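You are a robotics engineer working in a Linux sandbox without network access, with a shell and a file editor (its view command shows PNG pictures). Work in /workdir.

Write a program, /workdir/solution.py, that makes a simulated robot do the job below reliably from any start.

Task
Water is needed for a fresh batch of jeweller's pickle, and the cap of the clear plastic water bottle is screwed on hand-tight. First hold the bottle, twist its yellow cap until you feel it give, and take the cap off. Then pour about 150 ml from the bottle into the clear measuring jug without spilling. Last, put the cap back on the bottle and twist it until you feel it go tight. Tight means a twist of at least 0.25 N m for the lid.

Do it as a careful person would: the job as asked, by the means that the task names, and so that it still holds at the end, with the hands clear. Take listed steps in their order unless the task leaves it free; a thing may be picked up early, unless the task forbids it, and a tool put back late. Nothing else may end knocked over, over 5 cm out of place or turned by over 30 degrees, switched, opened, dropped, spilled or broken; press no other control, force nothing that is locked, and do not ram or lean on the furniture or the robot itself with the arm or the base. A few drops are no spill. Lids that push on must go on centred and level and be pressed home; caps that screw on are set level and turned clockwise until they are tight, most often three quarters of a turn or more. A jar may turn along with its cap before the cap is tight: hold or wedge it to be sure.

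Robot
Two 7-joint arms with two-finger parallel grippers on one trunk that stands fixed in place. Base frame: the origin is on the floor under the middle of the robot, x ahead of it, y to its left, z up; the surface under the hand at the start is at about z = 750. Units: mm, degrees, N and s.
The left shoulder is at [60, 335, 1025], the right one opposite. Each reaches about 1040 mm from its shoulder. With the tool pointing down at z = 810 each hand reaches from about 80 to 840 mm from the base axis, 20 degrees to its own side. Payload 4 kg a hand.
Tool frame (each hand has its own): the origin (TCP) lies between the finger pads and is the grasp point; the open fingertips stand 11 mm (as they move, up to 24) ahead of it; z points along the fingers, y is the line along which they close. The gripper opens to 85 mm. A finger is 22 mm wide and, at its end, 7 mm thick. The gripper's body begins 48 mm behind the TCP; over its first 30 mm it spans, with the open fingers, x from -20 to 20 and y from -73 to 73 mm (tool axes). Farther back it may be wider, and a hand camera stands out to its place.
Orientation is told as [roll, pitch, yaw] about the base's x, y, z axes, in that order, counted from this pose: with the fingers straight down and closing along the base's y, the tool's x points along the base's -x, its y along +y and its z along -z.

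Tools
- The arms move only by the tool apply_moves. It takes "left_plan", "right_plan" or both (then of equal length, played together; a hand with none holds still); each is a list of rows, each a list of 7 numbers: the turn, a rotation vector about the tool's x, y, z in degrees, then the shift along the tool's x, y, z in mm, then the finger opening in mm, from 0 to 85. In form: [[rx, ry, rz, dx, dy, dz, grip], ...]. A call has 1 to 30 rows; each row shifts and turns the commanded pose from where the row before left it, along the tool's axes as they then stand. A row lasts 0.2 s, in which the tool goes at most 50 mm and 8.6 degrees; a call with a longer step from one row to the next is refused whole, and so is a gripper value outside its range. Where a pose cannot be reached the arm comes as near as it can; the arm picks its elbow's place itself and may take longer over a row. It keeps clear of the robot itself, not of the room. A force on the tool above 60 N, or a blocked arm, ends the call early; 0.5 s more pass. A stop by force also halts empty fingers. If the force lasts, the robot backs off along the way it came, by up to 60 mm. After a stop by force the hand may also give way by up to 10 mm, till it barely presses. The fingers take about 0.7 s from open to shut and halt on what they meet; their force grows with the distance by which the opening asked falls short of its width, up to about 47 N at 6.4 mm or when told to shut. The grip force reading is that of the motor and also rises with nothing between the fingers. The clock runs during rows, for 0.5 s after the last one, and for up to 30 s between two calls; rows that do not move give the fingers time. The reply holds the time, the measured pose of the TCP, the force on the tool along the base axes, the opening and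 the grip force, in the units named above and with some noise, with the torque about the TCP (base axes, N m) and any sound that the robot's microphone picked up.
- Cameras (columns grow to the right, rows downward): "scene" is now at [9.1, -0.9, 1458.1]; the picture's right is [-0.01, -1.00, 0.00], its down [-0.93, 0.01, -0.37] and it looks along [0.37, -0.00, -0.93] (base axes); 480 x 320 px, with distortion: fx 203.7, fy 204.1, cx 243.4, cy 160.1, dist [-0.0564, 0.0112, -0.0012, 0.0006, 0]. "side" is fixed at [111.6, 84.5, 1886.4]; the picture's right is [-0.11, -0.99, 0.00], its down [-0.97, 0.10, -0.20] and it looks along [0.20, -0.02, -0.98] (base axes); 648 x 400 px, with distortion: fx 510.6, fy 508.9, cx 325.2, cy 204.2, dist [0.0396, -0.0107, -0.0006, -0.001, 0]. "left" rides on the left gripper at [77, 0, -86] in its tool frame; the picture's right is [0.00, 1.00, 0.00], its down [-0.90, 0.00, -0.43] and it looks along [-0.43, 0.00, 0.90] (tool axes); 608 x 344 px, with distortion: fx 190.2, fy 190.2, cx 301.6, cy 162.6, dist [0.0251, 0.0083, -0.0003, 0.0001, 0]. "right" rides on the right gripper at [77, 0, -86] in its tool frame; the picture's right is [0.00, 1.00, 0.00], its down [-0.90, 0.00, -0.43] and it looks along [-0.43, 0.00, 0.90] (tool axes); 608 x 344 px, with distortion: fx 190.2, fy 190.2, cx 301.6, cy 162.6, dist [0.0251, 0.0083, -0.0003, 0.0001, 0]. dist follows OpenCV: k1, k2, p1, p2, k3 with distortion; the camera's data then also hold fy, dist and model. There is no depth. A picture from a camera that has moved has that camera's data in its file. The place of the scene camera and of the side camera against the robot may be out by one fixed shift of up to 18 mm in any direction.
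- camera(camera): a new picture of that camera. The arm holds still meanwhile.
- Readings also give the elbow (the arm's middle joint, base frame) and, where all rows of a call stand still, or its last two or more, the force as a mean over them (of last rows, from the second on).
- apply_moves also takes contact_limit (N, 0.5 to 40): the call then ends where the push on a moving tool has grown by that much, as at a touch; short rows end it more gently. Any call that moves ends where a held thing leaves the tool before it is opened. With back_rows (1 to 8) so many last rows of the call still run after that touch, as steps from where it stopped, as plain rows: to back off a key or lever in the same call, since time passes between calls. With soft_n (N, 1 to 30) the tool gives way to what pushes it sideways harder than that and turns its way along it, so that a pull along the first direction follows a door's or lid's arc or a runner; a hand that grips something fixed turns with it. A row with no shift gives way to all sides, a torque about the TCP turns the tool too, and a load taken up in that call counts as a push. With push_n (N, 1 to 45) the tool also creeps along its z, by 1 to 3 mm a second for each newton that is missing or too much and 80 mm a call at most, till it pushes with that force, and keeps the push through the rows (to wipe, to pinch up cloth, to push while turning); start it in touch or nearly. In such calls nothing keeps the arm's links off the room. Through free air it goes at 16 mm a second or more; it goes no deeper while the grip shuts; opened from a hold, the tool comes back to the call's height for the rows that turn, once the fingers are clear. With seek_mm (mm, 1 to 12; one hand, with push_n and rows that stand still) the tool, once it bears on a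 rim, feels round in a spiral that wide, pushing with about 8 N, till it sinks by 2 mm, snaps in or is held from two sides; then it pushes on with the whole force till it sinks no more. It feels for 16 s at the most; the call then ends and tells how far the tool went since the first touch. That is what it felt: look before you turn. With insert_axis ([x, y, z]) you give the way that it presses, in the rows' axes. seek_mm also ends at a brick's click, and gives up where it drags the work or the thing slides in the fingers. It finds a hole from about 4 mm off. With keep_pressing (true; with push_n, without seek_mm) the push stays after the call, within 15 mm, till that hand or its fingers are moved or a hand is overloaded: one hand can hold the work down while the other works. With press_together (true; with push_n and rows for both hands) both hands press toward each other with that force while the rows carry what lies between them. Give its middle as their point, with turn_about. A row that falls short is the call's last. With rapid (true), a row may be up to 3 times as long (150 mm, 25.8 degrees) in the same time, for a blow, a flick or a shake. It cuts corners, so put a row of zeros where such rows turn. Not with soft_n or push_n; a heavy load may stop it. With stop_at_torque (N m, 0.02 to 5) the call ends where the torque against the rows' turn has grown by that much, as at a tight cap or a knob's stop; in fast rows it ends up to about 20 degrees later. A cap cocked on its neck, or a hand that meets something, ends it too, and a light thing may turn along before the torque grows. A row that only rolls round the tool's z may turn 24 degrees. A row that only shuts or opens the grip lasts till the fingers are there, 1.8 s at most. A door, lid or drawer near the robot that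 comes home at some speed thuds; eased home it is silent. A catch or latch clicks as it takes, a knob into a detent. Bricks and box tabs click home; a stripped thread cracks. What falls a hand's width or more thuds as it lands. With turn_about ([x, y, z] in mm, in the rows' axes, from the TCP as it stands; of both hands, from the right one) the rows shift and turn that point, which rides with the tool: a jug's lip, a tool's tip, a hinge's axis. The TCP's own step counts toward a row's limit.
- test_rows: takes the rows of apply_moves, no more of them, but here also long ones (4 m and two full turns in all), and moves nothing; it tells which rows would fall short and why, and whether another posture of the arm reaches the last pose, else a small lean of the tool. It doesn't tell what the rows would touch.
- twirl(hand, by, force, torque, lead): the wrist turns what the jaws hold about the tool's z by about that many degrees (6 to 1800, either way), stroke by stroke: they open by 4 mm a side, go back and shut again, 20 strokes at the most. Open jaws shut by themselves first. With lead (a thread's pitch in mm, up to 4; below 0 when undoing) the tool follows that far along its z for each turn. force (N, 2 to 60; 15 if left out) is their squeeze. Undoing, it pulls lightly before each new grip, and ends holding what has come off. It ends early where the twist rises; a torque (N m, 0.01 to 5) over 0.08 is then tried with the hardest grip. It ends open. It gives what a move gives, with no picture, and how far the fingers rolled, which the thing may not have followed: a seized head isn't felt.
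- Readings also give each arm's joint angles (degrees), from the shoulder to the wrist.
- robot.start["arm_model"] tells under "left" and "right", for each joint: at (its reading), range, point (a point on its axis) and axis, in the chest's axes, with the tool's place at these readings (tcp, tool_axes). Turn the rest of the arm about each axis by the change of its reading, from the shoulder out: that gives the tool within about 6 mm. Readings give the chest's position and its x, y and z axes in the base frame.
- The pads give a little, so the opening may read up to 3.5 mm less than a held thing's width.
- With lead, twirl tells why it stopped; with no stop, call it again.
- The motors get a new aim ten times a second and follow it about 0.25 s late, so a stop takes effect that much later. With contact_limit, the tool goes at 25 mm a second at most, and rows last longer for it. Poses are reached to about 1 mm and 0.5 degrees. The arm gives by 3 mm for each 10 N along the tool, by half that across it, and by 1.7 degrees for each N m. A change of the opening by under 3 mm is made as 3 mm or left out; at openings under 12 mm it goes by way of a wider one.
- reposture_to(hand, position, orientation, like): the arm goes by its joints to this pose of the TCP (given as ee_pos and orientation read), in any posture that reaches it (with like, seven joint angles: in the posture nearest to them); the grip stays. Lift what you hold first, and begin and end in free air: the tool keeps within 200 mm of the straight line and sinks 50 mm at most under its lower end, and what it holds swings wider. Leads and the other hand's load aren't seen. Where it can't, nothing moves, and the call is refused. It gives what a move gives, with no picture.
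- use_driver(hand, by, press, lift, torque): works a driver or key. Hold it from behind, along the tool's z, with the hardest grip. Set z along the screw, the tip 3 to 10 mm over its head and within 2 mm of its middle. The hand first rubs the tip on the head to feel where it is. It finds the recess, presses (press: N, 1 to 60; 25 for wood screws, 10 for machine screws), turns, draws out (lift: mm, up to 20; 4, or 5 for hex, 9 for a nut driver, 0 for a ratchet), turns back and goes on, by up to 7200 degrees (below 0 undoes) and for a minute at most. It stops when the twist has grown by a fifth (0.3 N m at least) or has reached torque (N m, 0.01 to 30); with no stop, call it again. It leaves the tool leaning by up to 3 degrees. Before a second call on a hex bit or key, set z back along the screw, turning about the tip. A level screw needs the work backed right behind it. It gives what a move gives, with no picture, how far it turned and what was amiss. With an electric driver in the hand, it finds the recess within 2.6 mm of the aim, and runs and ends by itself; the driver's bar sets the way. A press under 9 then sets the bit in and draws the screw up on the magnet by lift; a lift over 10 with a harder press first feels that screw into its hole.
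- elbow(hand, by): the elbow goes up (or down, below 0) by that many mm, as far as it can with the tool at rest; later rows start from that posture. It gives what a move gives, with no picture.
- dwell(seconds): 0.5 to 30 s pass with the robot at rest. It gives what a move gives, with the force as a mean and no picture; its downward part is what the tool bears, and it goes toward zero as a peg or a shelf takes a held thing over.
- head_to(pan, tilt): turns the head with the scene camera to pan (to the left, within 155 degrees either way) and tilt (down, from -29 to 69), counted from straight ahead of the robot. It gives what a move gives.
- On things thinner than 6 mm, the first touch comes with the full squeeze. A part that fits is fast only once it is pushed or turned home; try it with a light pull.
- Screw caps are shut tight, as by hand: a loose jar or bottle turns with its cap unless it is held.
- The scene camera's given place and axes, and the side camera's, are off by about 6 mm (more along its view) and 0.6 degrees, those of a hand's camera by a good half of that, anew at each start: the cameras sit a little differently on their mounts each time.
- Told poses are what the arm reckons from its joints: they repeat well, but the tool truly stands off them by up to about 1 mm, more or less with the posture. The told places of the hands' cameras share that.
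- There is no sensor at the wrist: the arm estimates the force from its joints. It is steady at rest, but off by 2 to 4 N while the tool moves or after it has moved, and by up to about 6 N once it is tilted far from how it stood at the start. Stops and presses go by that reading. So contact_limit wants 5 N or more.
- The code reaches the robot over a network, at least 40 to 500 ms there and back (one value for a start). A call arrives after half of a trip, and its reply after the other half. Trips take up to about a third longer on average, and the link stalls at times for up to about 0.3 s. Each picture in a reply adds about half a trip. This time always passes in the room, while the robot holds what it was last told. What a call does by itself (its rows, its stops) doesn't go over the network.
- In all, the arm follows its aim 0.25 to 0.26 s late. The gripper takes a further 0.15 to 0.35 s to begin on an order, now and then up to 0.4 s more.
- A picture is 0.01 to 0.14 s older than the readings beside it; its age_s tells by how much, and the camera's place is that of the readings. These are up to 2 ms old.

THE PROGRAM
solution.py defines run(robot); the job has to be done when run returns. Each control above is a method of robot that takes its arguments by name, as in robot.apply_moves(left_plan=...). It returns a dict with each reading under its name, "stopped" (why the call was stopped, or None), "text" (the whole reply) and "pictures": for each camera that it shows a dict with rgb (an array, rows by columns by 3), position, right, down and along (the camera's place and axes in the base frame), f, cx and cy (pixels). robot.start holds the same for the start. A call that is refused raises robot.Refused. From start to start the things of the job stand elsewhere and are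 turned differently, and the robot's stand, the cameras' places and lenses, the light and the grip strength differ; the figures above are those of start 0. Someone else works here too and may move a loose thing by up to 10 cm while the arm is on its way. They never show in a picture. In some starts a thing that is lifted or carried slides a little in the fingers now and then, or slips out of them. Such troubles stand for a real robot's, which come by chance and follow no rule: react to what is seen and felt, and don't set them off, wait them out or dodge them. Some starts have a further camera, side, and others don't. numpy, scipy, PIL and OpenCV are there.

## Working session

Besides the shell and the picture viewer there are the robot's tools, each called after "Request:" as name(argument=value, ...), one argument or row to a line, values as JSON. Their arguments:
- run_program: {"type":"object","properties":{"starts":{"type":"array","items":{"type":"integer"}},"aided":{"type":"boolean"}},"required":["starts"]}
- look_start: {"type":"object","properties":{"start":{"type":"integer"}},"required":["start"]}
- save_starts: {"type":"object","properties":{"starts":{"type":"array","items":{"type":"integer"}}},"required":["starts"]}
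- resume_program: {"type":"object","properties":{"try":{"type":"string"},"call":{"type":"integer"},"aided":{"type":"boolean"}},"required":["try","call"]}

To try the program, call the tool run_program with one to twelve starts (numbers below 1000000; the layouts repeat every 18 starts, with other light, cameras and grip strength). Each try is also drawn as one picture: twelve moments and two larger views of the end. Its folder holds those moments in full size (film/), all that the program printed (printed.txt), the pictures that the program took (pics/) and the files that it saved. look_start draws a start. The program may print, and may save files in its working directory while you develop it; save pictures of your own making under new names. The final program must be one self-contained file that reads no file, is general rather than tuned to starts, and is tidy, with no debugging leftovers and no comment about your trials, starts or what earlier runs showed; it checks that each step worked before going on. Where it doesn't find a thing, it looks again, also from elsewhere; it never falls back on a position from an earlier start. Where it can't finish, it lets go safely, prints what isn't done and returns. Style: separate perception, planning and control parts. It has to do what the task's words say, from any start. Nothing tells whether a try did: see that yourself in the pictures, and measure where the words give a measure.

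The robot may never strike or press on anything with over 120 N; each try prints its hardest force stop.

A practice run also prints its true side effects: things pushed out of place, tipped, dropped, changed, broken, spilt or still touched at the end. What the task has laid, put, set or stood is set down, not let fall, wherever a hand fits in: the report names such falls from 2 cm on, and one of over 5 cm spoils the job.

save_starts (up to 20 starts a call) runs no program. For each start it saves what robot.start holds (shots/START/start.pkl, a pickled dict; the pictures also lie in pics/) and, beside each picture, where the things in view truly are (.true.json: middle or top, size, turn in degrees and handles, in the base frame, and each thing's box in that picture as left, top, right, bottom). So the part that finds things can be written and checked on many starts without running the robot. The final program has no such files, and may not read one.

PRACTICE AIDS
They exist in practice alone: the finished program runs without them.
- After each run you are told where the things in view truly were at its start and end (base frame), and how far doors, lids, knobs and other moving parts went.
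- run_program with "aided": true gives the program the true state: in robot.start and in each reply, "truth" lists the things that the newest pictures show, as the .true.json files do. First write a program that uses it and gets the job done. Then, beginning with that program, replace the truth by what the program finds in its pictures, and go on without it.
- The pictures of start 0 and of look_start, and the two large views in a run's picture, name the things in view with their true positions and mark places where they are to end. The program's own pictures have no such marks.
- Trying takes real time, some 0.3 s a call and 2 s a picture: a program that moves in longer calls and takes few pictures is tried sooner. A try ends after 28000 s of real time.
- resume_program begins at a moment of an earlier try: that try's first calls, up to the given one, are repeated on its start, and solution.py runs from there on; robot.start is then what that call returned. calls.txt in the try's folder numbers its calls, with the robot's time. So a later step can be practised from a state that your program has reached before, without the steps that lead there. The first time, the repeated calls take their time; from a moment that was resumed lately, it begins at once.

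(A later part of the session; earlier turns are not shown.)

```bash
cd /workdir; python3 -c "
import pickle, json, numpy as np
for s in range(18):
    d=pickle.load(open(f'shots/{s}/start.pkl','rb'))
    print(s, list(d['pictures']), d['left_ee_pos'], d['right_ee_pos'], d['left_orientation'], d['right_orientation'],d.get('chest position'), d.get('head pan, tilt'))
    seen={}
    for c in d['pictures']:
        t=json.load(open(f'shots/{s}/pics/000_{c}.true.json'))
        L = t if isinstance(t,list) else t.get('things',t)
        for o in L:
            seen[o['name']]={k:v for k,v in o.items() if k not in('box','name')}
    for k,v in seen.items(): print('    ',k,v)
"
```

```text
0 ['scene', 'right', 'left', 'side'] [429.6, 456.8, 1141.6] [371.9, -55.7, 1159.8] [0.0, 0.0, 0.1] [0.0, 0.0, 0.1] [0.0, -0.0, 1024.8] [-0.8, 68.4]
     water bottle {'centre': [392.0, 246.0, 856.0], 'size': [64.0, 64.0, 213.0], 'yaw': 14.0, 'tilt': 0, 'foot_top_z': [750.0, 963.0]}
     measuring jug {'centre': [388.0, -236.0, 822.0], 'size': [173.0, 120.0, 145.0], 'yaw': -81.0, 'tilt': 0, 'foot_top_z': [750.0, 895.0], 'handles': [[401.0, -316.0, 830.0]]}
     lid {'centre': [392.0, 246.0, 960.0], 'size': [32.0, 32.0, 13.0], 'yaw': 14.0, 'tilt': 0, 'foot_top_z': [953.0, 966.0]}
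     butane can {'centre': [677.0, 350.0, 833.0], 'size': [52.0, 52.0, 166.0], 'yaw': 90.0, 'tilt': 0, 'foot_top_z': [750.0, 916.0]}
1 ['scene', 'right', 'left', 'side'] [391.6, 240.5, 1148.5] [431.3, -158.7, 1106.2] [0.0, 0.0, 0.0] [0.0, 0.0, 0.1] [0.1, -0.0, 1024.6] [-12.7, 68.8]
     water bottle {'centre': [216.0, 108.0, 856.0], 'size': [64.0, 64.0, 213.0], 'yaw': 80.0, 'tilt': 0, 'foot_top_z': [750.0, 963.0]}
     measuring jug {'centre': [335.0, -232.0, 822.0], 'size': [173.0, 120.0, 145.0], 'yaw': -131.0, 'tilt': 0, 'foot_top_z': [750.0, 895.0], 'handles': [[282.0, -293.0, 830.0]]}
     lid {'centre': [216.0, 108.0, 960.0], 'size': [32.0, 32.0, 13.0], 'yaw': 80.0, 'tilt': 0, 'foot_top_z': [953.0, 966.0]}
     steel heat shield {'centre': [539.0, -95.0, 785.0], 'size': [46.0, 135.0, 70.0], 'yaw': 90.0, 'tilt': 0, 'foot_top_z': [750.0, 820.0]}
     butane can {'centre': [422.0, 350.0, 833.0], 'size': [52.0, 52.0, 166.0], 'yaw': 90.0, 'tilt': 0, 'foot_top_z': [750.0, 916.0]}
     third hand swivel {'centre': [640.0, -121.0, 818.0], 'moves': 'turns', 'axis': [0.0, 0.0, 1.0], 'pivot': [640.0, -122.0, 816.0], 'now': 0.0, 'shut_open': [-80.0, 80.0]}
     quench bowl {'centre': [555.0, -225.0, 773.0], 'size': [104.0, 101.0, 46.0], 'yaw': 90.0, 'tilt': 0, 'foot_top_z': [750.0, 796.0]}
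     lilac case lid {'centre': [522.0, 53.0, 822.0], 'handles': [[598.0, 53.0, 823.0]], 'moves': 'turns', 'axis': [0.0, -1.0, 0.0], 'pivot': [453.0, 53.0, 818.0], 'now': -0.0, 'shut_open': [0.0, 105.0]}
     third hand arm {'centre': [660.0, -151.0, 818.0], 'handles': [[666.0, -176.0, 819.0]], 'moves': 'turns', 'axis': [0.96, 0.28, 0.0], 'pivot': [650.0, -119.0, 819.0], 'now': 0.0, 'shut_open': [-25.0, 50.0]}
     third hand jaw {'centre': [670.0, -189.0, 826.0], 'moves': 'turns', 'axis': [-0.96, -0.28, 0.0], 'pivot': [672.0, -196.0, 823.0], 'now': -0.0, 'shut_open': [0.0, 10.0]}
     torch igniter button {'centre': [665.0, 225.0, 897.0], 'handles': [[665.0, 225.0, 902.0]], 'moves': 'slides', 'axis': [0.0, 0.0, -1.0], 'now': -0.0, 'shut_open': [0.0, 5.0]}
     torch gas knob {'centre': [665.0, 250.0, 875.0], 'handles': [[665.0, 251.0, 875.0]], 'moves': 'turns', 'axis': [0.0, 1.0, 0.0], 'pivot': [665.0, 244.0, 875.0], 'now': 0.0, 'shut_open': [0.0, 120.0]}
     flux brush {'centre': [484.0, -339.0, 753.0], 'size': [162.0, 7.0, 7.0], 'yaw': 94.0, 'tilt': 9, 'foot_top_z': [748.0, 759.0]}
     third hand stand {'centre': [640.0, -122.0, 781.0], 'size': [62.0, 62.0, 62.0], 'yaw': 90.0, 'tilt': 0, 'foot_top_z': [750.0, 812.0]}
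     lilac case {'centre': [522.0, 53.0, 784.0], 'size': [249.0, 136.0, 68.0], 'yaw': 90.0, 'tilt': 0, 'foot_top_z': [750.0, 818.0]}
     flux dish {'centre': [570.0, -350.0, 760.0], 'size': [74.0, 72.0, 21.0], 'yaw': 90.0, 'tilt': 0, 'foot_top_z': [750.0, 771.0]}
2 ['scene', 'right', 'left', 'side'] [458.1, 49.8, 1170.8] [298.7, -228.9, 1231.6] [0.0, -0.1, 0.1] [0.0, 0.0, 0.0] [0.2, -0.0, 1024.7] [-16.2, 65.9]
     water bottle {'centre': [286.0, -17.0, 856.0], 'size': [64.0, 64.0, 213.0], 'yaw': 169.0, 'tilt': 0, 'foot_top_z': [750.0, 963.0]}
     measuring jug {'centre': [307.0, -328.0, 822.0], 'size': [173.0, 120.0, 145.0], 'yaw': 169.0, 'tilt': 0, 'foot_top_z': [750.0, 895.0], 'handles': [[228.0, -312.0, 830.0]]}
     lid {'centre': [286.0, -17.0, 960.0], 'size': [32.0, 32.0, 13.0], 'yaw': 169.0, 'tilt': 0, 'foot_top_z': [953.0, 966.0]}
     lilac case lid {'centre': [522.0, 104.0, 822.0], 'handles': [[597.0, 104.0, 823.0]], 'moves': 'turns', 'axis': [0.0, -1.0, 0.0], 'pivot': [452.0, 104.0, 818.0], 'now': -0.0, 'shut_open': [0.0, 105.0]}
     steel heat shield {'centre': [539.0, -45.0, 785.0], 'size': [46.0, 135.0, 70.0], 'yaw': 90.0, 'tilt': 0, 'foot_top_z': [750.0, 820.0]}
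     lilac case {'centre': [521.0, 104.0, 784.0], 'size': [249.0, 136.0, 68.0], 'yaw': 90.0, 'tilt': 0, 'foot_top_z': [750.0, 818.0]}
     torch igniter button {'centre': [665.0, 275.0, 897.0], 'handles': [[665.0, 275.0, 902.0]], 'moves': 'slides', 'axis': [0.0, 0.0, -1.0], 'now': -0.0, 'shut_open': [0.0, 5.0]}
     third hand swivel {'centre': [640.0, -71.0, 818.0], 'moves': 'turns', 'axis': [0.0, 0.0, 1.0], 'pivot': [640.0, -71.0, 816.0], 'now': 0.0, 'shut_open': [-80.0, 80.0]}
     third hand arm {'centre': [660.0, -101.0, 818.0], 'handles': [[666.0, -126.0, 819.0]], 'moves': 'turns', 'axis': [0.96, 0.28, 0.0], 'pivot': [650.0, -68.0, 819.0], 'now': 0.0, 'shut_open': [-25.0, 50.0]}
     torch gas knob {'centre': [665.0, 300.0, 875.0], 'handles': [[665.0, 302.0, 875.0]], 'moves': 'turns', 'axis': [0.0, 1.0, 0.0], 'pivot': [665.0, 294.0, 875.0], 'now': 0.0, 'shut_open': [0.0, 120.0]}
     butane can {'centre': [480.0, 322.0, 833.0], 'size': [52.0, 52.0, 166.0], 'yaw': 90.0, 'tilt': 0, 'foot_top_z': [750.0, 916.0]}
     third hand jaw {'centre': [670.0, -139.0, 826.0], 'moves': 'turns', 'axis': [-0.96, -0.28, 0.0], 'pivot': [672.0, -145.0, 823.0], 'now': -0.0, 'shut_open': [0.0, 10.0]}
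3 ['scene', 'right', 'left', 'side'] [341.2, 158.7, 1181.8] [353.2, -129.2, 1177.5] [0.0, 0.0, 0.0] [0.0, 0.0, 0.1] [0.1, 0.1, 1024.8] [-19.0, 68.8]
     water bottle {'centre': [274.0, 76.0, 856.0], 'size': [64.0, 64.0, 213.0], 'yaw': -170.0, 'tilt': 0, 'foot_top_z': [750.0, 963.0]}
     measuring jug {'centre': [306.0, -196.0, 822.0], 'size': [173.0, 120.0, 145.0], 'yaw': -98.0, 'tilt': 0, 'foot_top_z': [750.0, 895.0], 'handles': [[295.0, -276.0, 830.0]]}
     lid {'centre': [274.0, 76.0, 960.0], 'size': [32.0, 32.0, 13.0], 'yaw': -170.0, 'tilt': 0, 'foot_top_z': [953.0, 966.0]}
     lilac case lid {'centre': [572.0, 153.0, 822.0], 'handles': [[648.0, 153.0, 823.0]], 'moves': 'turns', 'axis': [0.0, -1.0, 0.0], 'pivot': [503.0, 153.0, 818.0], 'now': -0.0, 'shut_open': [0.0, 105.0]}
     butane can {'centre': [530.0, 353.0, 833.0], 'size': [52.0, 52.0, 166.0], 'yaw': 90.0, 'tilt': 0, 'foot_top_z': [750.0, 916.0]}
4 ['scene', 'right', 'left', 'side'] [391.3, 490.3, 1150.0] [375.9, 15.2, 1106.0] [0.0, -0.1, 0.1] [0.0, 0.0, 0.0] [0.0, -0.1, 1024.7] [13.1, 65.8]
     water bottle {'centre': [215.0, 186.0, 856.0], 'size': [64.0, 64.0, 213.0], 'yaw': -17.0, 'tilt': 0, 'foot_top_z': [750.0, 963.0]}
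     measuring jug {'centre': [248.0, -26.0, 822.0], 'size': [173.0, 120.0, 145.0], 'yaw': 99.0, 'tilt': 0, 'foot_top_z': [750.0, 895.0], 'handles': [[235.0, 53.0, 830.0]]}
     lid {'centre': [215.0, 186.0, 960.0], 'size': [32.0, 32.0, 13.0], 'yaw': -17.0, 'tilt': 0, 'foot_top_z': [953.0, 966.0]}
     butane can {'centre': [413.0, 450.0, 833.0], 'size': [52.0, 52.0, 166.0], 'yaw': 90.0, 'tilt': 0, 'foot_top_z': [750.0, 916.0]}
     lilac case lid {'centre': [522.0, 154.0, 822.0], 'handles': [[597.0, 154.0, 823.0]], 'moves': 'turns', 'axis': [0.0, -1.0, 0.0], 'pivot': [452.0, 154.0, 818.0], 'now': -0.0, 'shut_open': [0.0, 105.0]}
     steel heat shield {'centre': [538.0, 5.0, 785.0], 'size': [46.0, 135.0, 70.0], 'yaw': 90.0, 'tilt': 0, 'foot_top_z': [750.0, 820.0]}
     lilac case {'centre': [521.0, 154.0, 784.0], 'size': [249.0, 136.0, 68.0], 'yaw': 90.0, 'tilt': 0, 'foot_top_z': [750.0, 818.0]}
     ring cone {'centre': [433.0, 550.0, 789.0], 'size': [56.0, 56.0, 78.0], 'yaw': 90.0, 'tilt': 0, 'foot_top_z': [750.0, 828.0]}
     third hand swivel {'centre': [640.0, -21.0, 818.0], 'moves': 'turns', 'axis': [0.0, 0.0, 1.0], 'pivot': [640.0, -21.0, 816.0], 'now': 0.0, 'shut_open': [-80.0, 80.0]}
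     torch igniter button {'centre': [665.0, 325.0, 897.0], 'handles': [[665.0, 325.0, 902.0]], 'moves': 'slides', 'axis': [0.0, 0.0, -1.0], 'now': -0.0, 'shut_open': [0.0, 5.0]}
     quench bowl {'centre': [555.0, -125.0, 773.0], 'size': [104.0, 101.0, 46.0], 'yaw': 90.0, 'tilt': 0, 'foot_top_z': [750.0, 796.0]}
     third hand arm {'centre': [660.0, -51.0, 818.0], 'handles': [[666.0, -76.0, 819.0]], 'moves': 'turns', 'axis': [0.96, 0.28, 0.0], 'pivot': [650.0, -18.0, 819.0], 'now': 0.0, 'shut_open': [-25.0, 50.0]}
     torch gas knob {'centre': [665.0, 350.0, 875.0], 'handles': [[665.0, 352.0, 875.0]], 'moves': 'turns', 'axis': [0.0, 1.0, 0.0], 'pivot': [665.0, 344.0, 875.0], 'now': 0.0, 'shut_open': [0.0, 120.0]}
     third hand jaw {'centre': [670.0, -89.0, 826.0], 'moves': 'turns', 'axis': [-0.96, -0.28, 0.0], 'pivot': [672.0, -95.0, 823.0], 'now': -0.0, 'shut_open': [0.0, 10.0]}
     third hand stand {'centre': [640.0, -21.0, 781.0], 'size': [62.0, 62.0, 62.0], 'yaw': 90.0, 'tilt': 0, 'foot_top_z': [750.0, 812.0]}
     vice jaw {'centre': [574.0, 690.0, 803.0], 'moves': 'slides', 'axis': [-1.0, 0.0, 0.0], 'now': 0.0, 'shut_open': [0.0, 38.0]}
5 ['scene', 'right', 'left', 'side'] [364.1, 95.0, 1138.6] [339.8, -161.4, 1197.5] [0.0, 0.0, 0.0] [0.0, 0.1, 0.1] [0.0, 0.2, 1025.0] [-17.4, 68.8]
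     water bottle {'centre': [294.0, 76.0, 856.0], 'size': [64.0, 64.0, 213.0], 'yaw': -20.0, 'tilt': 0, 'foot_top_z': [750.0, 963.0]}
     measuring jug {'centre': [246.0, -288.0, 822.0], 'size': [173.0, 120.0, 145.0], 'yaw': 176.0, 'tilt': 0, 'foot_top_z': [750.0, 895.0], 'handles': [[166.0, -283.0, 830.0]]}
     lid {'centre': [294.0, 76.0, 960.0], 'size': [32.0, 32.0, 13.0], 'yaw': -20.0, 'tilt': 0, 'foot_top_z': [953.0, 966.0]}
     lilac case lid {'centre': [522.0, 53.0, 822.0], 'handles': [[598.0, 53.0, 823.0]], 'moves': 'turns', 'axis': [0.0, -1.0, 0.0], 'pivot': [453.0, 53.0, 818.0], 'now': -0.0, 'shut_open': [0.0, 105.0]}
     butane can {'centre': [480.0, 220.0, 833.0], 'size': [52.0, 52.0, 166.0], 'yaw': 90.0, 'tilt': 0, 'foot_top_z': [750.0, 916.0]}
     lilac case {'centre': [522.0, 53.0, 784.0], 'size': [249.0, 136.0, 68.0], 'yaw': 90.0, 'tilt': 0, 'foot_top_z': [750.0, 818.0]}
     torch igniter button {'centre': [665.0, 225.0, 897.0], 'handles': [[665.0, 225.0, 902.0]], 'moves': 'slides', 'axis': [0.0, 0.0, -1.0], 'now': -0.0, 'shut_open': [0.0, 5.0]}
     steel heat shield {'centre': [539.0, -95.0, 785.0], 'size': [46.0, 135.0, 70.0], 'yaw': 90.0, 'tilt': 0, 'foot_top_z': [750.0, 820.0]}
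     torch gas knob {'centre': [665.0, 250.0, 875.0], 'handles': [[665.0, 251.0, 875.0]], 'moves': 'turns', 'axis': [0.0, 1.0, 0.0], 'pivot': [665.0, 244.0, 875.0], 'now': 0.0, 'shut_open': [0.0, 120.0]}
6 ['scene', 'right', 'left', 'side'] [266.4, 375.3, 1232.1] [373.8, 42.0, 1131.9] [0.0, -0.1, 0.1] [0.1, -0.1, -0.1] [0.1, -0.1, 1025.0] [-3.3, 63.7]
     water bottle {'centre': [263.0, 261.0, 856.0], 'size': [64.0, 64.0, 213.0], 'yaw': -102.0, 'tilt': 0, 'foot_top_z': [750.0, 963.0]}
     measuring jug {'centre': [342.0, -135.0, 822.0], 'size': [173.0, 120.0, 145.0], 'yaw': 71.0, 'tilt': 0, 'foot_top_z': [750.0, 895.0], 'handles': [[367.0, -59.0, 830.0]]}
     lid {'centre': [263.0, 261.0, 960.0], 'size': [32.0, 32.0, 13.0], 'yaw': -102.0, 'tilt': 0, 'foot_top_z': [953.0, 966.0]}
     lilac case lid {'centre': [522.0, 103.0, 822.0], 'handles': [[598.0, 103.0, 823.0]], 'moves': 'turns', 'axis': [0.0, -1.0, 0.0], 'pivot': [453.0, 103.0, 818.0], 'now': -0.0, 'shut_open': [0.0, 105.0]}
     steel heat shield {'centre': [539.0, -45.0, 785.0], 'size': [46.0, 135.0, 70.0], 'yaw': 90.0, 'tilt': 0, 'foot_top_z': [750.0, 820.0]}
     lilac case {'centre': [522.0, 103.0, 784.0], 'size': [249.0, 136.0, 68.0], 'yaw': 90.0, 'tilt': 0, 'foot_top_z': [750.0, 818.0]}
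     third hand swivel {'centre': [640.0, -71.0, 818.0], 'moves': 'turns', 'axis': [0.0, 0.0, 1.0], 'pivot': [640.0, -72.0, 816.0], 'now': 0.0, 'shut_open': [-80.0, 80.0]}
     butane can {'centre': [405.0, 400.0, 833.0], 'size': [52.0, 52.0, 166.0], 'yaw': 90.0, 'tilt': 0, 'foot_top_z': [750.0, 916.0]}
     torch igniter button {'centre': [665.0, 275.0, 897.0], 'handles': [[665.0, 275.0, 902.0]], 'moves': 'slides', 'axis': [0.0, 0.0, -1.0], 'now': -0.0, 'shut_open': [0.0, 5.0]}
     third hand arm {'centre': [660.0, -101.0, 818.0], 'handles': [[666.0, -126.0, 819.0]], 'moves': 'turns', 'axis': [0.96, 0.28, 0.0], 'pivot': [650.0, -69.0, 819.0], 'now': 0.0, 'shut_open': [-25.0, 50.0]}
7 ['scene', 'right', 'left', 'side'] [390.0, 378.5, 1127.6] [372.4, -53.9, 1187.2] [0.0, -0.1, 0.1] [0.1, 0.0, 0.0] [0.0, 0.1, 1024.8] [-9.2, 56.5]
     water bottle {'centre': [292.0, 209.0, 856.0], 'size': [64.0, 64.0, 213.0], 'yaw': -15.0, 'tilt': 0, 'foot_top_z': [750.0, 963.0]}
     measuring jug {'centre': [263.0, -270.0, 822.0], 'size': [173.0, 120.0, 145.0], 'yaw': -116.0, 'tilt': 0, 'foot_top_z': [750.0, 895.0], 'handles': [[227.0, -342.0, 830.0]]}
     lid {'centre': [292.0, 209.0, 960.0], 'size': [32.0, 32.0, 13.0], 'yaw': -15.0, 'tilt': 0, 'foot_top_z': [953.0, 966.0]}
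     butane can {'centre': [480.0, 354.0, 833.0], 'size': [52.0, 52.0, 166.0], 'yaw': 90.0, 'tilt': 0, 'foot_top_z': [750.0, 916.0]}
     torch igniter button {'centre': [665.0, 325.0, 897.0], 'handles': [[665.0, 325.0, 902.0]], 'moves': 'slides', 'axis': [0.0, 0.0, -1.0], 'now': -0.0, 'shut_open': [0.0, 5.0]}
     torch gas knob {'centre': [665.0, 350.0, 875.0], 'handles': [[665.0, 352.0, 875.0]], 'moves': 'turns', 'axis': [0.0, 1.0, 0.0], 'pivot': [665.0, 344.0, 875.0], 'now': 0.0, 'shut_open': [0.0, 120.0]}
     ring cone {'centre': [500.0, 454.0, 789.0], 'size': [56.0, 56.0, 78.0], 'yaw': 90.0, 'tilt': 0, 'foot_top_z': [750.0, 828.0]}
     lilac case lid {'centre': [522.0, 154.0, 822.0], 'handles': [[597.0, 154.0, 823.0]], 'moves': 'turns', 'axis': [0.0, -1.0, 0.0], 'pivot': [452.0, 154.0, 818.0], 'now': -0.0, 'shut_open': [0.0, 105.0]}
     butane blowtorch {'centre': [665.0, 310.0, 821.0], 'size': [93.0, 62.0, 143.0], 'yaw': 90.0, 'tilt': 0, 'foot_top_z': [750.0, 893.0]}
     steel heat shield {'centre': [538.0, 5.0, 785.0], 'size': [46.0, 135.0, 70.0], 'yaw': 90.0, 'tilt': 0, 'foot_top_z': [750.0, 820.0]}
     lilac case {'centre': [521.0, 154.0, 784.0], 'size': [249.0, 136.0, 68.0], 'yaw': 90.0, 'tilt': 0, 'foot_top_z': [750.0, 818.0]}
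8 ['scene', 'right', 'left', 'side'] [349.4, 298.4, 1161.9] [376.3, -2.5, 1231.2] [0.0, -0.1, -0.1] [0.1, 0.0, 0.0] [-0.0, -0.1, 1024.8] [-11.9, 68.8]
     water bottle {'centre': [265.0, 263.0, 856.0], 'size': [64.0, 64.0, 213.0], 'yaw': 60.0, 'tilt': 0, 'foot_top_z': [750.0, 963.0]}
     measuring jug {'centre': [366.0, -328.0, 822.0], 'size': [173.0, 120.0, 145.0], 'yaw': -94.0, 'tilt': 0, 'foot_top_z': [750.0, 895.0], 'handles': [[361.0, -408.0, 830.0]]}
     lid {'centre': [265.0, 263.0, 960.0], 'size': [32.0, 32.0, 13.0], 'yaw': 60.0, 'tilt': 0, 'foot_top_z': [953.0, 966.0]}
     butane can {'centre': [480.0, 407.0, 833.0], 'size': [52.0, 52.0, 166.0], 'yaw': 90.0, 'tilt': 0, 'foot_top_z': [750.0, 916.0]}
< truncated lines 97-114 >
...size': [173.0, 120.0, 145.0], 'yaw': -18.0, 'tilt': 0, 'foot_top_z': [750.0, 895.0], 'handles': [[364.0, -438.0, 830.0]]}
     lid {'centre': [281.0, 185.0, 960.0], 'size': [32.0, 32.0, 13.0], 'yaw': -121.0, 'tilt': 0, 'foot_top_z': [953.0, 966.0]}
     torch igniter button {'centre': [665.0, 225.0, 897.0], 'handles': [[665.0, 225.0, 902.0]], 'moves': 'slides', 'axis': [0.0, 0.0, -1.0], 'now': -0.0, 'shut_open': [0.0, 5.0]}
     lilac case lid {'centre': [522.0, 53.0, 822.0], 'handles': [[598.0, 53.0, 823.0]], 'moves': 'turns', 'axis': [0.0, -1.0, 0.0], 'pivot': [453.0, 53.0, 818.0], 'now': -0.0, 'shut_open': [0.0, 105.0]}
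     butane can {'centre': [545.0, 350.0, 833.0], 'size': [52.0, 52.0, 166.0], 'yaw': 90.0, 'tilt': 0, 'foot_top_z': [750.0, 916.0]}
     torch gas knob {'centre': [665.0, 250.0, 875.0], 'handles': [[665.0, 251.0, 875.0]], 'moves': 'turns', 'axis': [0.0, 1.0, 0.0], 'pivot': [665.0, 244.0, 875.0], 'now': 0.0, 'shut_open': [0.0, 120.0]}
     lilac case {'centre': [522.0, 53.0, 784.0], 'size': [249.0, 136.0, 68.0], 'yaw': 90.0, 'tilt': 0, 'foot_top_z': [750.0, 818.0]}
     butane blowtorch {'centre': [665.0, 209.0, 821.0], 'size': [93.0, 62.0, 143.0], 'yaw': 90.0, 'tilt': 0, 'foot_top_z': [750.0, 893.0]}
     steel heat shield {'centre': [539.0, -95.0, 785.0], 'size': [46.0, 135.0, 70.0], 'yaw': 90.0, 'tilt': 0, 'foot_top_z': [750.0, 820.0]}
     ring cone {'centre': [565.0, 450.0, 789.0], 'size': [56.0, 56.0, 78.0], 'yaw': 90.0, 'tilt': 0, 'foot_top_z': [750.0, 828.0]}
11 ['scene', 'right', 'left', 'side'] [347.1, 144.7, 1195.8] [427.3, -169.5, 1134.4] [0.0, 0.0, 0.0] [0.2, -0.1, 0.0] [-0.0, 0.1, 1024.8] [-26.8, 47.4]
     water bottle {'centre': [433.0, 112.0, 856.0], 'size': [64.0, 64.0, 213.0], 'yaw': 22.0, 'tilt': 0, 'foot_top_z': [750.0, 963.0]}
     measuring jug {'centre': [353.0, -286.0, 822.0], 'size': [173.0, 120.0, 145.0], 'yaw': 151.0, 'tilt': 0, 'foot_top_z': [750.0, 895.0], 'handles': [[283.0, -247.0, 830.0]]}
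     lid {'centre': [433.0, 112.0, 960.0], 'size': [32.0, 32.0, 13.0], 'yaw': 22.0, 'tilt': 0, 'foot_top_z': [953.0, 966.0]}
     steel heat shield {'centre': [589.0, -45.0, 785.0], 'size': [46.0, 135.0, 70.0], 'yaw': 90.0, 'tilt': 0, 'foot_top_z': [750.0, 820.0]}
     quench bowl {'centre': [605.0, -175.0, 773.0], 'size': [104.0, 101.0, 46.0], 'yaw': 90.0, 'tilt': 0, 'foot_top_z': [750.0, 796.0]}
     flux brush {'centre': [534.0, -289.0, 753.0], 'size': [162.0, 7.0, 7.0], 'yaw': 94.0, 'tilt': 9, 'foot_top_z': [748.0, 759.0]}
     third hand swivel {'centre': [690.0, -71.0, 818.0], 'moves': 'turns', 'axis': [0.0, 0.0, 1.0], 'pivot': [690.0, -72.0, 816.0], 'now': 0.0, 'shut_open': [-80.0, 80.0]}
     third hand jaw {'centre': [720.0, -139.0, 826.0], 'moves': 'turns', 'axis': [-0.96, -0.28, 0.0], 'pivot': [722.0, -146.0, 823.0], 'now': -0.0, 'shut_open': [0.0, 10.0]}
     third hand arm {'centre': [710.0, -101.0, 818.0], 'handles': [[716.0, -126.0, 819.0]], 'moves': 'turns', 'axis': [0.96, 0.28, 0.0], 'pivot': [700.0, -69.0, 819.0], 'now': 0.0, 'shut_open': [-25.0, 50.0]}
     lilac case lid {'centre': [572.0, 103.0, 822.0], 'handles': [[648.0, 103.0, 823.0]], 'moves': 'turns', 'axis': [0.0, -1.0, 0.0], 'pivot': [503.0, 103.0, 818.0], 'now': -0.0, 'shut_open': [0.0, 105.0]}
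     flux dish {'centre': [620.0, -300.0, 760.0], 'size': [74.0, 72.0, 21.0], 'yaw': 90.0, 'tilt': 0, 'foot_top_z': [750.0, 771.0]}
12 ['scene', 'right', 'left', 'side'] [438.1, 139.7, 1106.4] [428.3, -168.7, 1106.1] [0.0, -0.1, 0.1] [0.0, -0.1, -0.1] [0.1, 0.2, 1024.7] [-6.4, 68.8]
     water bottle {'centre': [266.0, 90.0, 856.0], 'size': [64.0, 64.0, 213.0], 'yaw': -2.0, 'tilt': 0, 'foot_top_z': [750.0, 963.0]}
     measuring jug {'centre': [345.0, -266.0, 822.0], 'size': [173.0, 120.0, 145.0], 'yaw': 79.0, 'tilt': 0, 'foot_top_z': [750.0, 895.0], 'handles': [[360.0, -187.0, 830.0]]}
     lid {'centre': [266.0, 90.0, 960.0], 'size': [32.0, 32.0, 13.0], 'yaw': -2.0, 'tilt': 0, 'foot_top_z': [953.0, 966.0]}
     lilac case lid {'centre': [522.0, 104.0, 822.0], 'handles': [[597.0, 104.0, 823.0]], 'moves': 'turns', 'axis': [0.0, -1.0, 0.0], 'pivot': [452.0, 104.0, 818.0], 'now': -0.0, 'shut_open': [0.0, 105.0]}
     torch igniter button {'centre': [665.0, 275.0, 897.0], 'handles': [[665.0, 275.0, 902.0]], 'moves': 'slides', 'axis': [0.0, 0.0, -1.0], 'now': -0.0, 'shut_open': [0.0, 5.0]}
     lilac case {'centre': [521.0, 104.0, 784.0], 'size': [249.0, 136.0, 68.0], 'yaw': 90.0, 'tilt': 0, 'foot_top_z': [750.0, 818.0]}
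     quench bowl {'centre': [555.0, -175.0, 773.0], 'size': [104.0, 101.0, 46.0], 'yaw': 90.0, 'tilt': 0, 'foot_top_z': [750.0, 796.0]}
     torch gas knob {'centre': [665.0, 300.0, 875.0], 'handles': [[665.0, 302.0, 875.0]], 'moves': 'turns', 'axis': [0.0, 1.0, 0.0], 'pivot': [665.0, 294.0, 875.0], 'now': 0.0, 'shut_open': [0.0, 120.0]}
     steel heat shield {'centre': [539.0, -45.0, 785.0], 'size': [46.0, 135.0, 70.0], 'yaw': 90.0, 'tilt': 0, 'foot_top_z': [750.0, 820.0]}
     third hand swivel {'centre': [640.0, -71.0, 818.0], 'moves': 'turns', 'axis': [0.0, 0.0, 1.0], 'pivot': [640.0, -71.0, 816.0], 'now': 0.0, 'shut_open': [-80.0, 80.0]}
     third hand jaw {'centre': [670.0, -139.0, 826.0], 'moves': 'turns', 'axis': [-0.96, -0.28, 0.0], 'pivot': [672.0, -145.0, 823.0], 'now': -0.0, 'shut_open': [0.0, 10.0]}
     third hand arm {'centre': [660.0, -101.0, 818.0], 'handles': [[666.0, -126.0, 819.0]], 'moves': 'turns', 'axis': [0.96, 0.28, 0.0], 'pivot': [650.0, -68.0, 819.0], 'now': 0.0, 'shut_open': [-25.0, 50.0]}
     flux brush {'centre': [484.0, -289.0, 753.0], 'size': [162.0, 7.0, 7.0], 'yaw': 94.0, 'tilt': 9, 'foot_top_z': [748.0, 759.0]}
     butane blowtorch {'centre': [665.0, 260.0, 821.0], 'size': [93.0, 62.0, 143.0], 'yaw': 90.0, 'tilt': 0, 'foot_top_z': [750.0, 893.0]}
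     flux dish {'centre': [570.0, -300.0, 760.0], 'size': [74.0, 72.0, 21.0], 'yaw': 90.0, 'tilt': 0, 'foot_top_z': [750.0, 771.0]}
     butane can {'centre': [563.0, 400.0, 833.0], 'size': [52.0, 52.0, 166.0], 'yaw': 90.0, 'tilt': 0, 'foot_top_z': [750.0, 916.0]}
13 ['scene', 'right', 'left', 'side'] [416.7, 195.1, 1132.9] [436.9, -142.9, 1105.9] [0.0, 0.0, 0.1] [0.0, 0.0, 0.0] [0.0, -0.0, 1024.8] [-4.1, 55.8]
     water bottle {'centre': [398.0, 84.0, 856.0], 'size': [64.0, 64.0, 213.0], 'yaw': -70.0, 'tilt': 0, 'foot_top_z': [750.0, 963.0]}
     measuring jug {'centre': [385.0, -107.0, 822.0], 'size': [173.0, 120.0, 145.0], 'yaw': -52.0, 'tilt': 0, 'foot_top_z': [750.0, 895.0], 'handles': [[434.0, -170.0, 830.0]]}
     lid {'centre': [398.0, 84.0, 960.0], 'size': [32.0, 32.0, 13.0], 'yaw': -70.0, 'tilt': 0, 'foot_top_z': [953.0, 966.0]}
     steel heat shield {'centre': [589.0, -95.0, 785.0], 'size': [46.0, 135.0, 70.0], 'yaw': 90.0, 'tilt': 0, 'foot_top_z': [750.0, 820.0]}
     lilac case lid {'centre': [572.0, 53.0, 822.0], 'handles': [[648.0, 53.0, 823.0]], 'moves': 'turns', 'axis': [0.0, -1.0, 0.0], 'pivot': [503.0, 53.0, 818.0], 'now': -0.0, 'shut_open': [0.0, 105.0]}
     torch igniter button {'centre': [715.0, 225.0, 897.0], 'handles': [[715.0, 225.0, 902.0]], 'moves': 'slides', 'axis': [0.0, 0.0, -1.0], 'now': -0.0, 'shut_open': [0.0, 5.0]}
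     third hand swivel {'centre': [690.0, -121.0, 818.0], 'moves': 'turns', 'axis': [0.0, 0.0, 1.0], 'pivot': [690.0, -122.0, 816.0], 'now': 0.0, 'shut_open': [-80.0, 80.0]}
     quench bowl {'centre': [605.0, -225.0, 773.0], 'size': [104.0, 101.0, 46.0], 'yaw': 90.0, 'tilt': 0, 'foot_top_z': [750.0, 796.0]}
     third hand arm {'centre': [710.0, -151.0, 818.0], 'handles': [[716.0, -176.0, 819.0]], 'moves': 'turns', 'axis': [0.96, 0.28, 0.0], 'pivot': [700.0, -119.0, 819.0], 'now': 0.0, 'shut_open': [-25.0, 50.0]}
     torch gas knob {'centre': [715.0, 250.0, 875.0], 'handles': [[715.0, 251.0, 875.0]], 'moves': 'turns', 'axis': [0.0, 1.0, 0.0], 'pivot': [715.0, 244.0, 875.0], 'now': 0.0, 'shut_open': [0.0, 120.0]}
     third hand jaw {'centre': [720.0, -189.0, 826.0], 'moves': 'turns', 'axis': [-0.96, -0.28, 0.0], 'pivot': [722.0, -196.0, 823.0], 'now': -0.0, 'shut_open': [0.0, 10.0]}
     butane can {'centre': [620.0, 350.0, 833.0], 'size': [52.0, 52.0, 166.0], 'yaw': 90.0, 'tilt': 0, 'foot_top_z': [750.0, 916.0]}
     lilac case {'centre': [572.0, 53.0, 784.0], 'size': [249.0, 136.0, 68.0], 'yaw': 90.0, 'tilt': 0, 'foot_top_z': [750.0, 818.0]}
     flux brush {'centre': [534.0, -339.0, 753.0], 'size': [162.0, 7.0, 7.0], 'yaw': 94.0, 'tilt': 9, 'foot_top_z': [748.0, 759.0]}
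     third hand stand {'centre': [690.0, -122.0, 781.0], 'size': [62.0, 62.0, 62.0], 'yaw': 90.0, 'tilt': 0, 'foot_top_z': [750.0, 812.0]}
     butane blowtorch {'centre': [715.0, 209.0, 821.0], 'size': [93.0, 62.0, 143.0], 'yaw': 90.0, 'tilt': 0, 'foot_top_z': [750.0, 893.0]}
14 ['scene', 'right', 'left', 'side'] [297.9, 455.0, 1193.1] [374.8, 27.7, 1233.1] [0.1, -0.1, 0.0] [0.2, -0.2, 0.0] [0.1, -0.0, 1025.0] [30.6, 60.5]
     water bottle {'centre': [421.0, 310.0, 856.0], 'size': [64.0, 64.0, 213.0], 'yaw': 97.0, 'tilt': 0, 'foot_top_z': [750.0, 963.0]}
     measuring jug {'centre': [362.0, -18.0, 822.0], 'size': [173.0, 120.0, 145.0], 'yaw': 41.0, 'tilt': 0, 'foot_top_z': [750.0, 895.0], 'handles': [[423.0, 34.0, 830.0]]}
     lid {'centre': [421.0, 310.0, 960.0], 'size': [32.0, 32.0, 13.0], 'yaw': 97.0, 'tilt': 0, 'foot_top_z': [953.0, 966.0]}
     butane can {'centre': [530.0, 388.0, 833.0], 'size': [52.0, 52.0, 166.0], 'yaw': 90.0, 'tilt': 0, 'foot_top_z': [750.0, 916.0]}
15 ['scene', 'right', 'left', 'side'] [314.9, 335.7, 1205.2] [376.0, 7.2, 1106.0] [0.0, -0.1, 0.0] [0.0, 0.0, 0.0] [-0.0, -0.2, 1024.8] [0.1, 56.5]
     water bottle {'centre': [212.0, 148.0, 856.0], 'size': [64.0, 64.0, 213.0], 'yaw': -155.0, 'tilt': 0, 'foot_top_z': [750.0, 963.0]}
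     measuring jug {'centre': [271.0, -121.0, 822.0], 'size': [173.0, 120.0, 145.0], 'yaw': -70.0, 'tilt': 0, 'foot_top_z': [750.0, 895.0], 'handles': [[299.0, -196.0, 830.0]]}
     lid {'centre': [212.0, 148.0, 960.0], 'size': [32.0, 32.0, 13.0], 'yaw': -155.0, 'tilt': 0, 'foot_top_z': [953.0, 966.0]}
     lilac case lid {'centre': [522.0, 103.0, 822.0], 'handles': [[598.0, 103.0, 823.0]], 'moves': 'turns', 'axis': [0.0, -1.0, 0.0], 'pivot': [453.0, 103.0, 818.0], 'now': -0.0, 'shut_open': [0.0, 105.0]}
     steel heat shield {'centre': [539.0, -45.0, 785.0], 'size': [46.0, 135.0, 70.0], 'yaw': 90.0, 'tilt': 0, 'foot_top_z': [750.0, 820.0]}
     lilac case {'centre': [522.0, 103.0, 784.0], 'size': [249.0, 136.0, 68.0], 'yaw': 90.0, 'tilt': 0, 'foot_top_z': [750.0, 818.0]}
     third hand swivel {'centre': [640.0, -71.0, 818.0], 'moves': 'turns', 'axis': [0.0, 0.0, 1.0], 'pivot': [640.0, -72.0, 816.0], 'now': 0.0, 'shut_open': [-80.0, 80.0]}
     butane can {'centre': [430.0, 400.0, 833.0], 'size': [52.0, 52.0, 166.0], 'yaw': 90.0, 'tilt': 0, 'foot_top_z': [750.0, 916.0]}
     third hand arm {'centre': [660.0, -101.0, 818.0], 'handles': [[666.0, -126.0, 819.0]], 'moves': 'turns', 'axis': [0.96, 0.28, 0.0], 'pivot': [650.0, -69.0, 819.0], 'now': 0.0, 'shut_open': [-25.0, 50.0]}
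     quench bowl {'centre': [555.0, -175.0, 773.0], 'size': [104.0, 101.0, 46.0], 'yaw': 90.0, 'tilt': 0, 'foot_top_z': [750.0, 796.0]}
     third hand jaw {'centre': [670.0, -139.0, 826.0], 'moves': 'turns', 'axis': [-0.96, -0.28, 0.0], 'pivot': [672.0, -146.0, 823.0], 'now': -0.0, 'shut_open': [0.0, 10.0]}
     third hand stand {'centre': [640.0, -72.0, 781.0], 'size': [62.0, 62.0, 62.0], 'yaw': 90.0, 'tilt': 0, 'foot_top_z': [750.0, 812.0]}
     torch igniter button {'centre': [665.0, 275.0, 897.0], 'handles': [[665.0, 275.0, 902.0]], 'moves': 'slides', 'axis': [0.0, 0.0, -1.0], 'now': -0.0, 'shut_open': [0.0, 5.0]}
16 ['scene', 'right', 'left', 'side'] [291.0, 238.6, 1234.4] [455.1, -66.3, 1106.5] [0.0, 0.0, 0.0] [0.1, -0.1, 0.0] [-0.2, 0.0, 1024.7] [-7.2, 46.9]
     water bottle {'centre': [396.0, 290.0, 856.0], 'size': [64.0, 64.0, 213.0], 'yaw': -86.0, 'tilt': 0, 'foot_top_z': [750.0, 963.0]}
     measuring jug {'centre': [505.0, -262.0, 822.0], 'size': [173.0, 120.0, 145.0], 'yaw': -179.0, 'tilt': 0, 'foot_top_z': [750.0, 895.0], 'handles': [[425.0, -264.0, 830.0]]}
     lid {'centre': [396.0, 290.0, 960.0], 'size': [32.0, 32.0, 13.0], 'yaw': -86.0, 'tilt': 0, 'foot_top_z': [953.0, 966.0]}
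     lilac case lid {'centre': [672.0, 53.0, 822.0], 'handles': [[748.0, 53.0, 823.0]], 'moves': 'turns', 'axis': [0.0, -1.0, 0.0], 'pivot': [603.0, 53.0, 818.0], 'now': -0.0, 'shut_open': [0.0, 105.0]}
     steel heat shield {'centre': [689.0, -95.0, 785.0], 'size': [46.0, 135.0, 70.0], 'yaw': 90.0, 'tilt': 0, 'foot_top_z': [750.0, 820.0]}
     lilac case {'centre': [672.0, 53.0, 784.0], 'size': [249.0, 136.0, 68.0], 'yaw': 90.0, 'tilt': 0, 'foot_top_z': [750.0, 818.0]}
     third hand swivel {'centre': [790.0, -121.0, 818.0], 'moves': 'turns', 'axis': [0.0, 0.0, 1.0], 'pivot': [790.0, -122.0, 816.0], 'now': 0.0, 'shut_open': [-80.0, 80.0]}
     quench bowl {'centre': [705.0, -225.0, 773.0], 'size': [104.0, 101.0, 46.0], 'yaw': 90.0, 'tilt': 0, 'foot_top_z': [750.0, 796.0]}
17 ['scene', 'right', 'left', 'side'] [389.4, 244.7, 1141.3] [365.2, -92.4, 1167.6] [0.0, 0.0, 0.0] [-0.1, -0.1, -0.1] [-0.0, 0.1, 1024.7] [-1.2, 62.8]
     water bottle {'centre': [392.0, 223.0, 856.0], 'size': [64.0, 64.0, 213.0], 'yaw': -104.0, 'tilt': 0, 'foot_top_z': [750.0, 963.0]}
     measuring jug {'centre': [376.0, -319.0, 822.0], 'size': [173.0, 120.0, 145.0], 'yaw': -95.0, 'tilt': 0, 'foot_top_z': [750.0, 895.0], 'handles': [[370.0, -399.0, 830.0]]}
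     lid {'centre': [392.0, 223.0, 960.0], 'size': [32.0, 32.0, 13.0], 'yaw': -104.0, 'tilt': 0, 'foot_top_z': [953.0, 966.0]}
     butane can {'centre': [404.0, 400.0, 833.0], 'size': [52.0, 52.0, 166.0], 'yaw': 90.0, 'tilt': 0, 'foot_top_z': [750.0, 916.0]}
     torch igniter button {'centre': [665.0, 275.0, 897.0], 'handles': [[665.0, 275.0, 902.0]], 'moves': 'slides', 'axis': [0.0, 0.0, -1.0], 'now': -0.0, 'shut_open': [0.0, 5.0]}
     lilac case lid {'centre': [522.0, 103.0, 822.0], 'handles': [[598.0, 103.0, 823.0]], 'moves': 'turns', 'axis': [0.0, -1.0, 0.0], 'pivot': [453.0, 103.0, 818.0], 'now': -0.0, 'shut_open': [0.0, 105.0]}
     torch gas knob {'centre': [665.0, 300.0, 875.0], 'handles': [[665.0, 301.0, 875.0]], 'moves': 'turns', 'axis': [0.0, 1.0, 0.0], 'pivot': [665.0, 294.0, 875.0], 'now': 0.0, 'shut_open': [0.0, 120.0]}
     lilac case {'centre': [522.0, 103.0, 784.0], 'size': [249.0, 136.0, 68.0], 'yaw': 90.0, 'tilt': 0, 'foot_top_z': [750.0, 818.0]}
     steel heat shield {'centre': [539.0, -45.0, 785.0], 'size': [46.0, 135.0, 70.0], 'yaw': 90.0, 'tilt': 0, 'foot_top_z': [750.0, 820.0]}
     butane blowtorch {'centre': [665.0, 259.0, 821.0], 'size': [93.0, 62.0, 143.0], 'yaw': 90.0, 'tilt': 0, 'foot_top_z': [750.0, 893.0]}
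     third hand swivel {'centre': [640.0, -71.0, 818.0], 'moves': 'turns', 'axis': [0.0, 0.0, 1.0], 'pivot': [640.0, -72.0, 816.0], 'now': 0.0, 'shut_open': [-80.0, 80.0]}
```

```bash
cd /workdir; mkdir -p dev; cat > dev/common.py <<'E'
import pickle, json, numpy as np, cv2
def load(s):
    return pickle.load(open(f'/workdir/shots/{s}/start.pkl','rb'))
def truth(s):
    d=load(s); seen={}
    for c in d['pictures']:
        t=json.load(open(f'/workdir/shots/{s}/pics/000_{c}.true.json'))
        for o in t['things']: seen[o['name']]=o
    return seen
E
cd dev; python3 -c "
from common import *
for s in range(18):
    t=truth(s)
    print(s,'B',t['water bottle']['centre'][:2],'J',t['measuring jug']['centre'][:2],t['measuring jug']['yaw'],'can',t.get('butane can',{}).get('centre'),'case',t.get('lilac case',{}).get('centre'), 'cone', t.get('ring cone',{}).get('centre'))
ims=[load(s)['pictures']['scene']['rgb'] for s in range(18)]
print([i.shape for i in ims])
for k in range(2):
    M=np.vstack([np.hstack(ims[k*9+r*3:k*9+r*3+3]) for r in range(3)])
    cv2.imwrite(f'/workdir/dev/m{k}.png',M[...,::-1])
"
```

```text
0 B [392.0, 246.0] J [388.0, -236.0] -81.0 can [677.0, 350.0, 833.0] case None cone None
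1 B [216.0, 108.0] J [335.0, -232.0] -131.0 can [422.0, 350.0, 833.0] case [522.0, 53.0, 784.0] cone None
2 B [286.0, -17.0] J [307.0, -328.0] 169.0 can [480.0, 322.0, 833.0] case [521.0, 104.0, 784.0] cone None
3 B [274.0, 76.0] J [306.0, -196.0] -98.0 can [530.0, 353.0, 833.0] case None cone None
4 B [215.0, 186.0] J [248.0, -26.0] 99.0 can [413.0, 450.0, 833.0] case [521.0, 154.0, 784.0] cone [433.0, 550.0, 789.0]
5 B [294.0, 76.0] J [246.0, -288.0] 176.0 can [480.0, 220.0, 833.0] case [522.0, 53.0, 784.0] cone None
6 B [263.0, 261.0] J [342.0, -135.0] 71.0 can [405.0, 400.0, 833.0] case [522.0, 103.0, 784.0] cone None
7 B [292.0, 209.0] J [263.0, -270.0] -116.0 can [480.0, 354.0, 833.0] case [521.0, 154.0, 784.0] cone [500.0, 454.0, 789.0]
8 B [265.0, 263.0] J [366.0, -328.0] -94.0 can [480.0, 407.0, 833.0] case None cone None
9 B [384.0, 240.0] J [263.0, -344.0] 20.0 can [405.0, 400.0, 833.0] case [521.0, 104.0, 784.0] cone None
10 B [281.0, 185.0] J [288.0, -413.0] -18.0 can [545.0, 350.0, 833.0] case [522.0, 53.0, 784.0] cone [565.0, 450.0, 789.0]
11 B [433.0, 112.0] J [353.0, -286.0] 151.0 can None case None cone None
12 B [266.0, 90.0] J [345.0, -266.0] 79.0 can [563.0, 400.0, 833.0] case [521.0, 104.0, 784.0] cone None
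13 B [398.0, 84.0] J [385.0, -107.0] -52.0 can [620.0, 350.0, 833.0] case [572.0, 53.0, 784.0] cone None
14 B [421.0, 310.0] J [362.0, -18.0] 41.0 can [530.0, 388.0, 833.0] case None cone None
15 B [212.0, 148.0] J [271.0, -121.0] -70.0 can [430.0, 400.0, 833.0] case [522.0, 103.0, 784.0] cone None
16 B [396.0, 290.0] J [505.0, -262.0] -179.0 can None case [672.0, 53.0, 784.0] cone None
17 B [392.0, 223.0] J [376.0, -319.0] -95.0 can [404.0, 400.0, 833.0] case [522.0, 103.0, 784.0] cone None
[(320, 480, 3), (320, 480, 3), (320, 480, 3), (320, 480, 3), (320, 480, 3), (320, 480, 3), (320, 480, 3), (320, 480, 3), (320, 480, 3), (320, 480, 3), (320, 480, 3), (320, 480, 3), (320, 480, 3), (320, 480, 3), (320, 480, 3), (320, 480, 3), (320, 480, 3), (320, 480, 3)]
```

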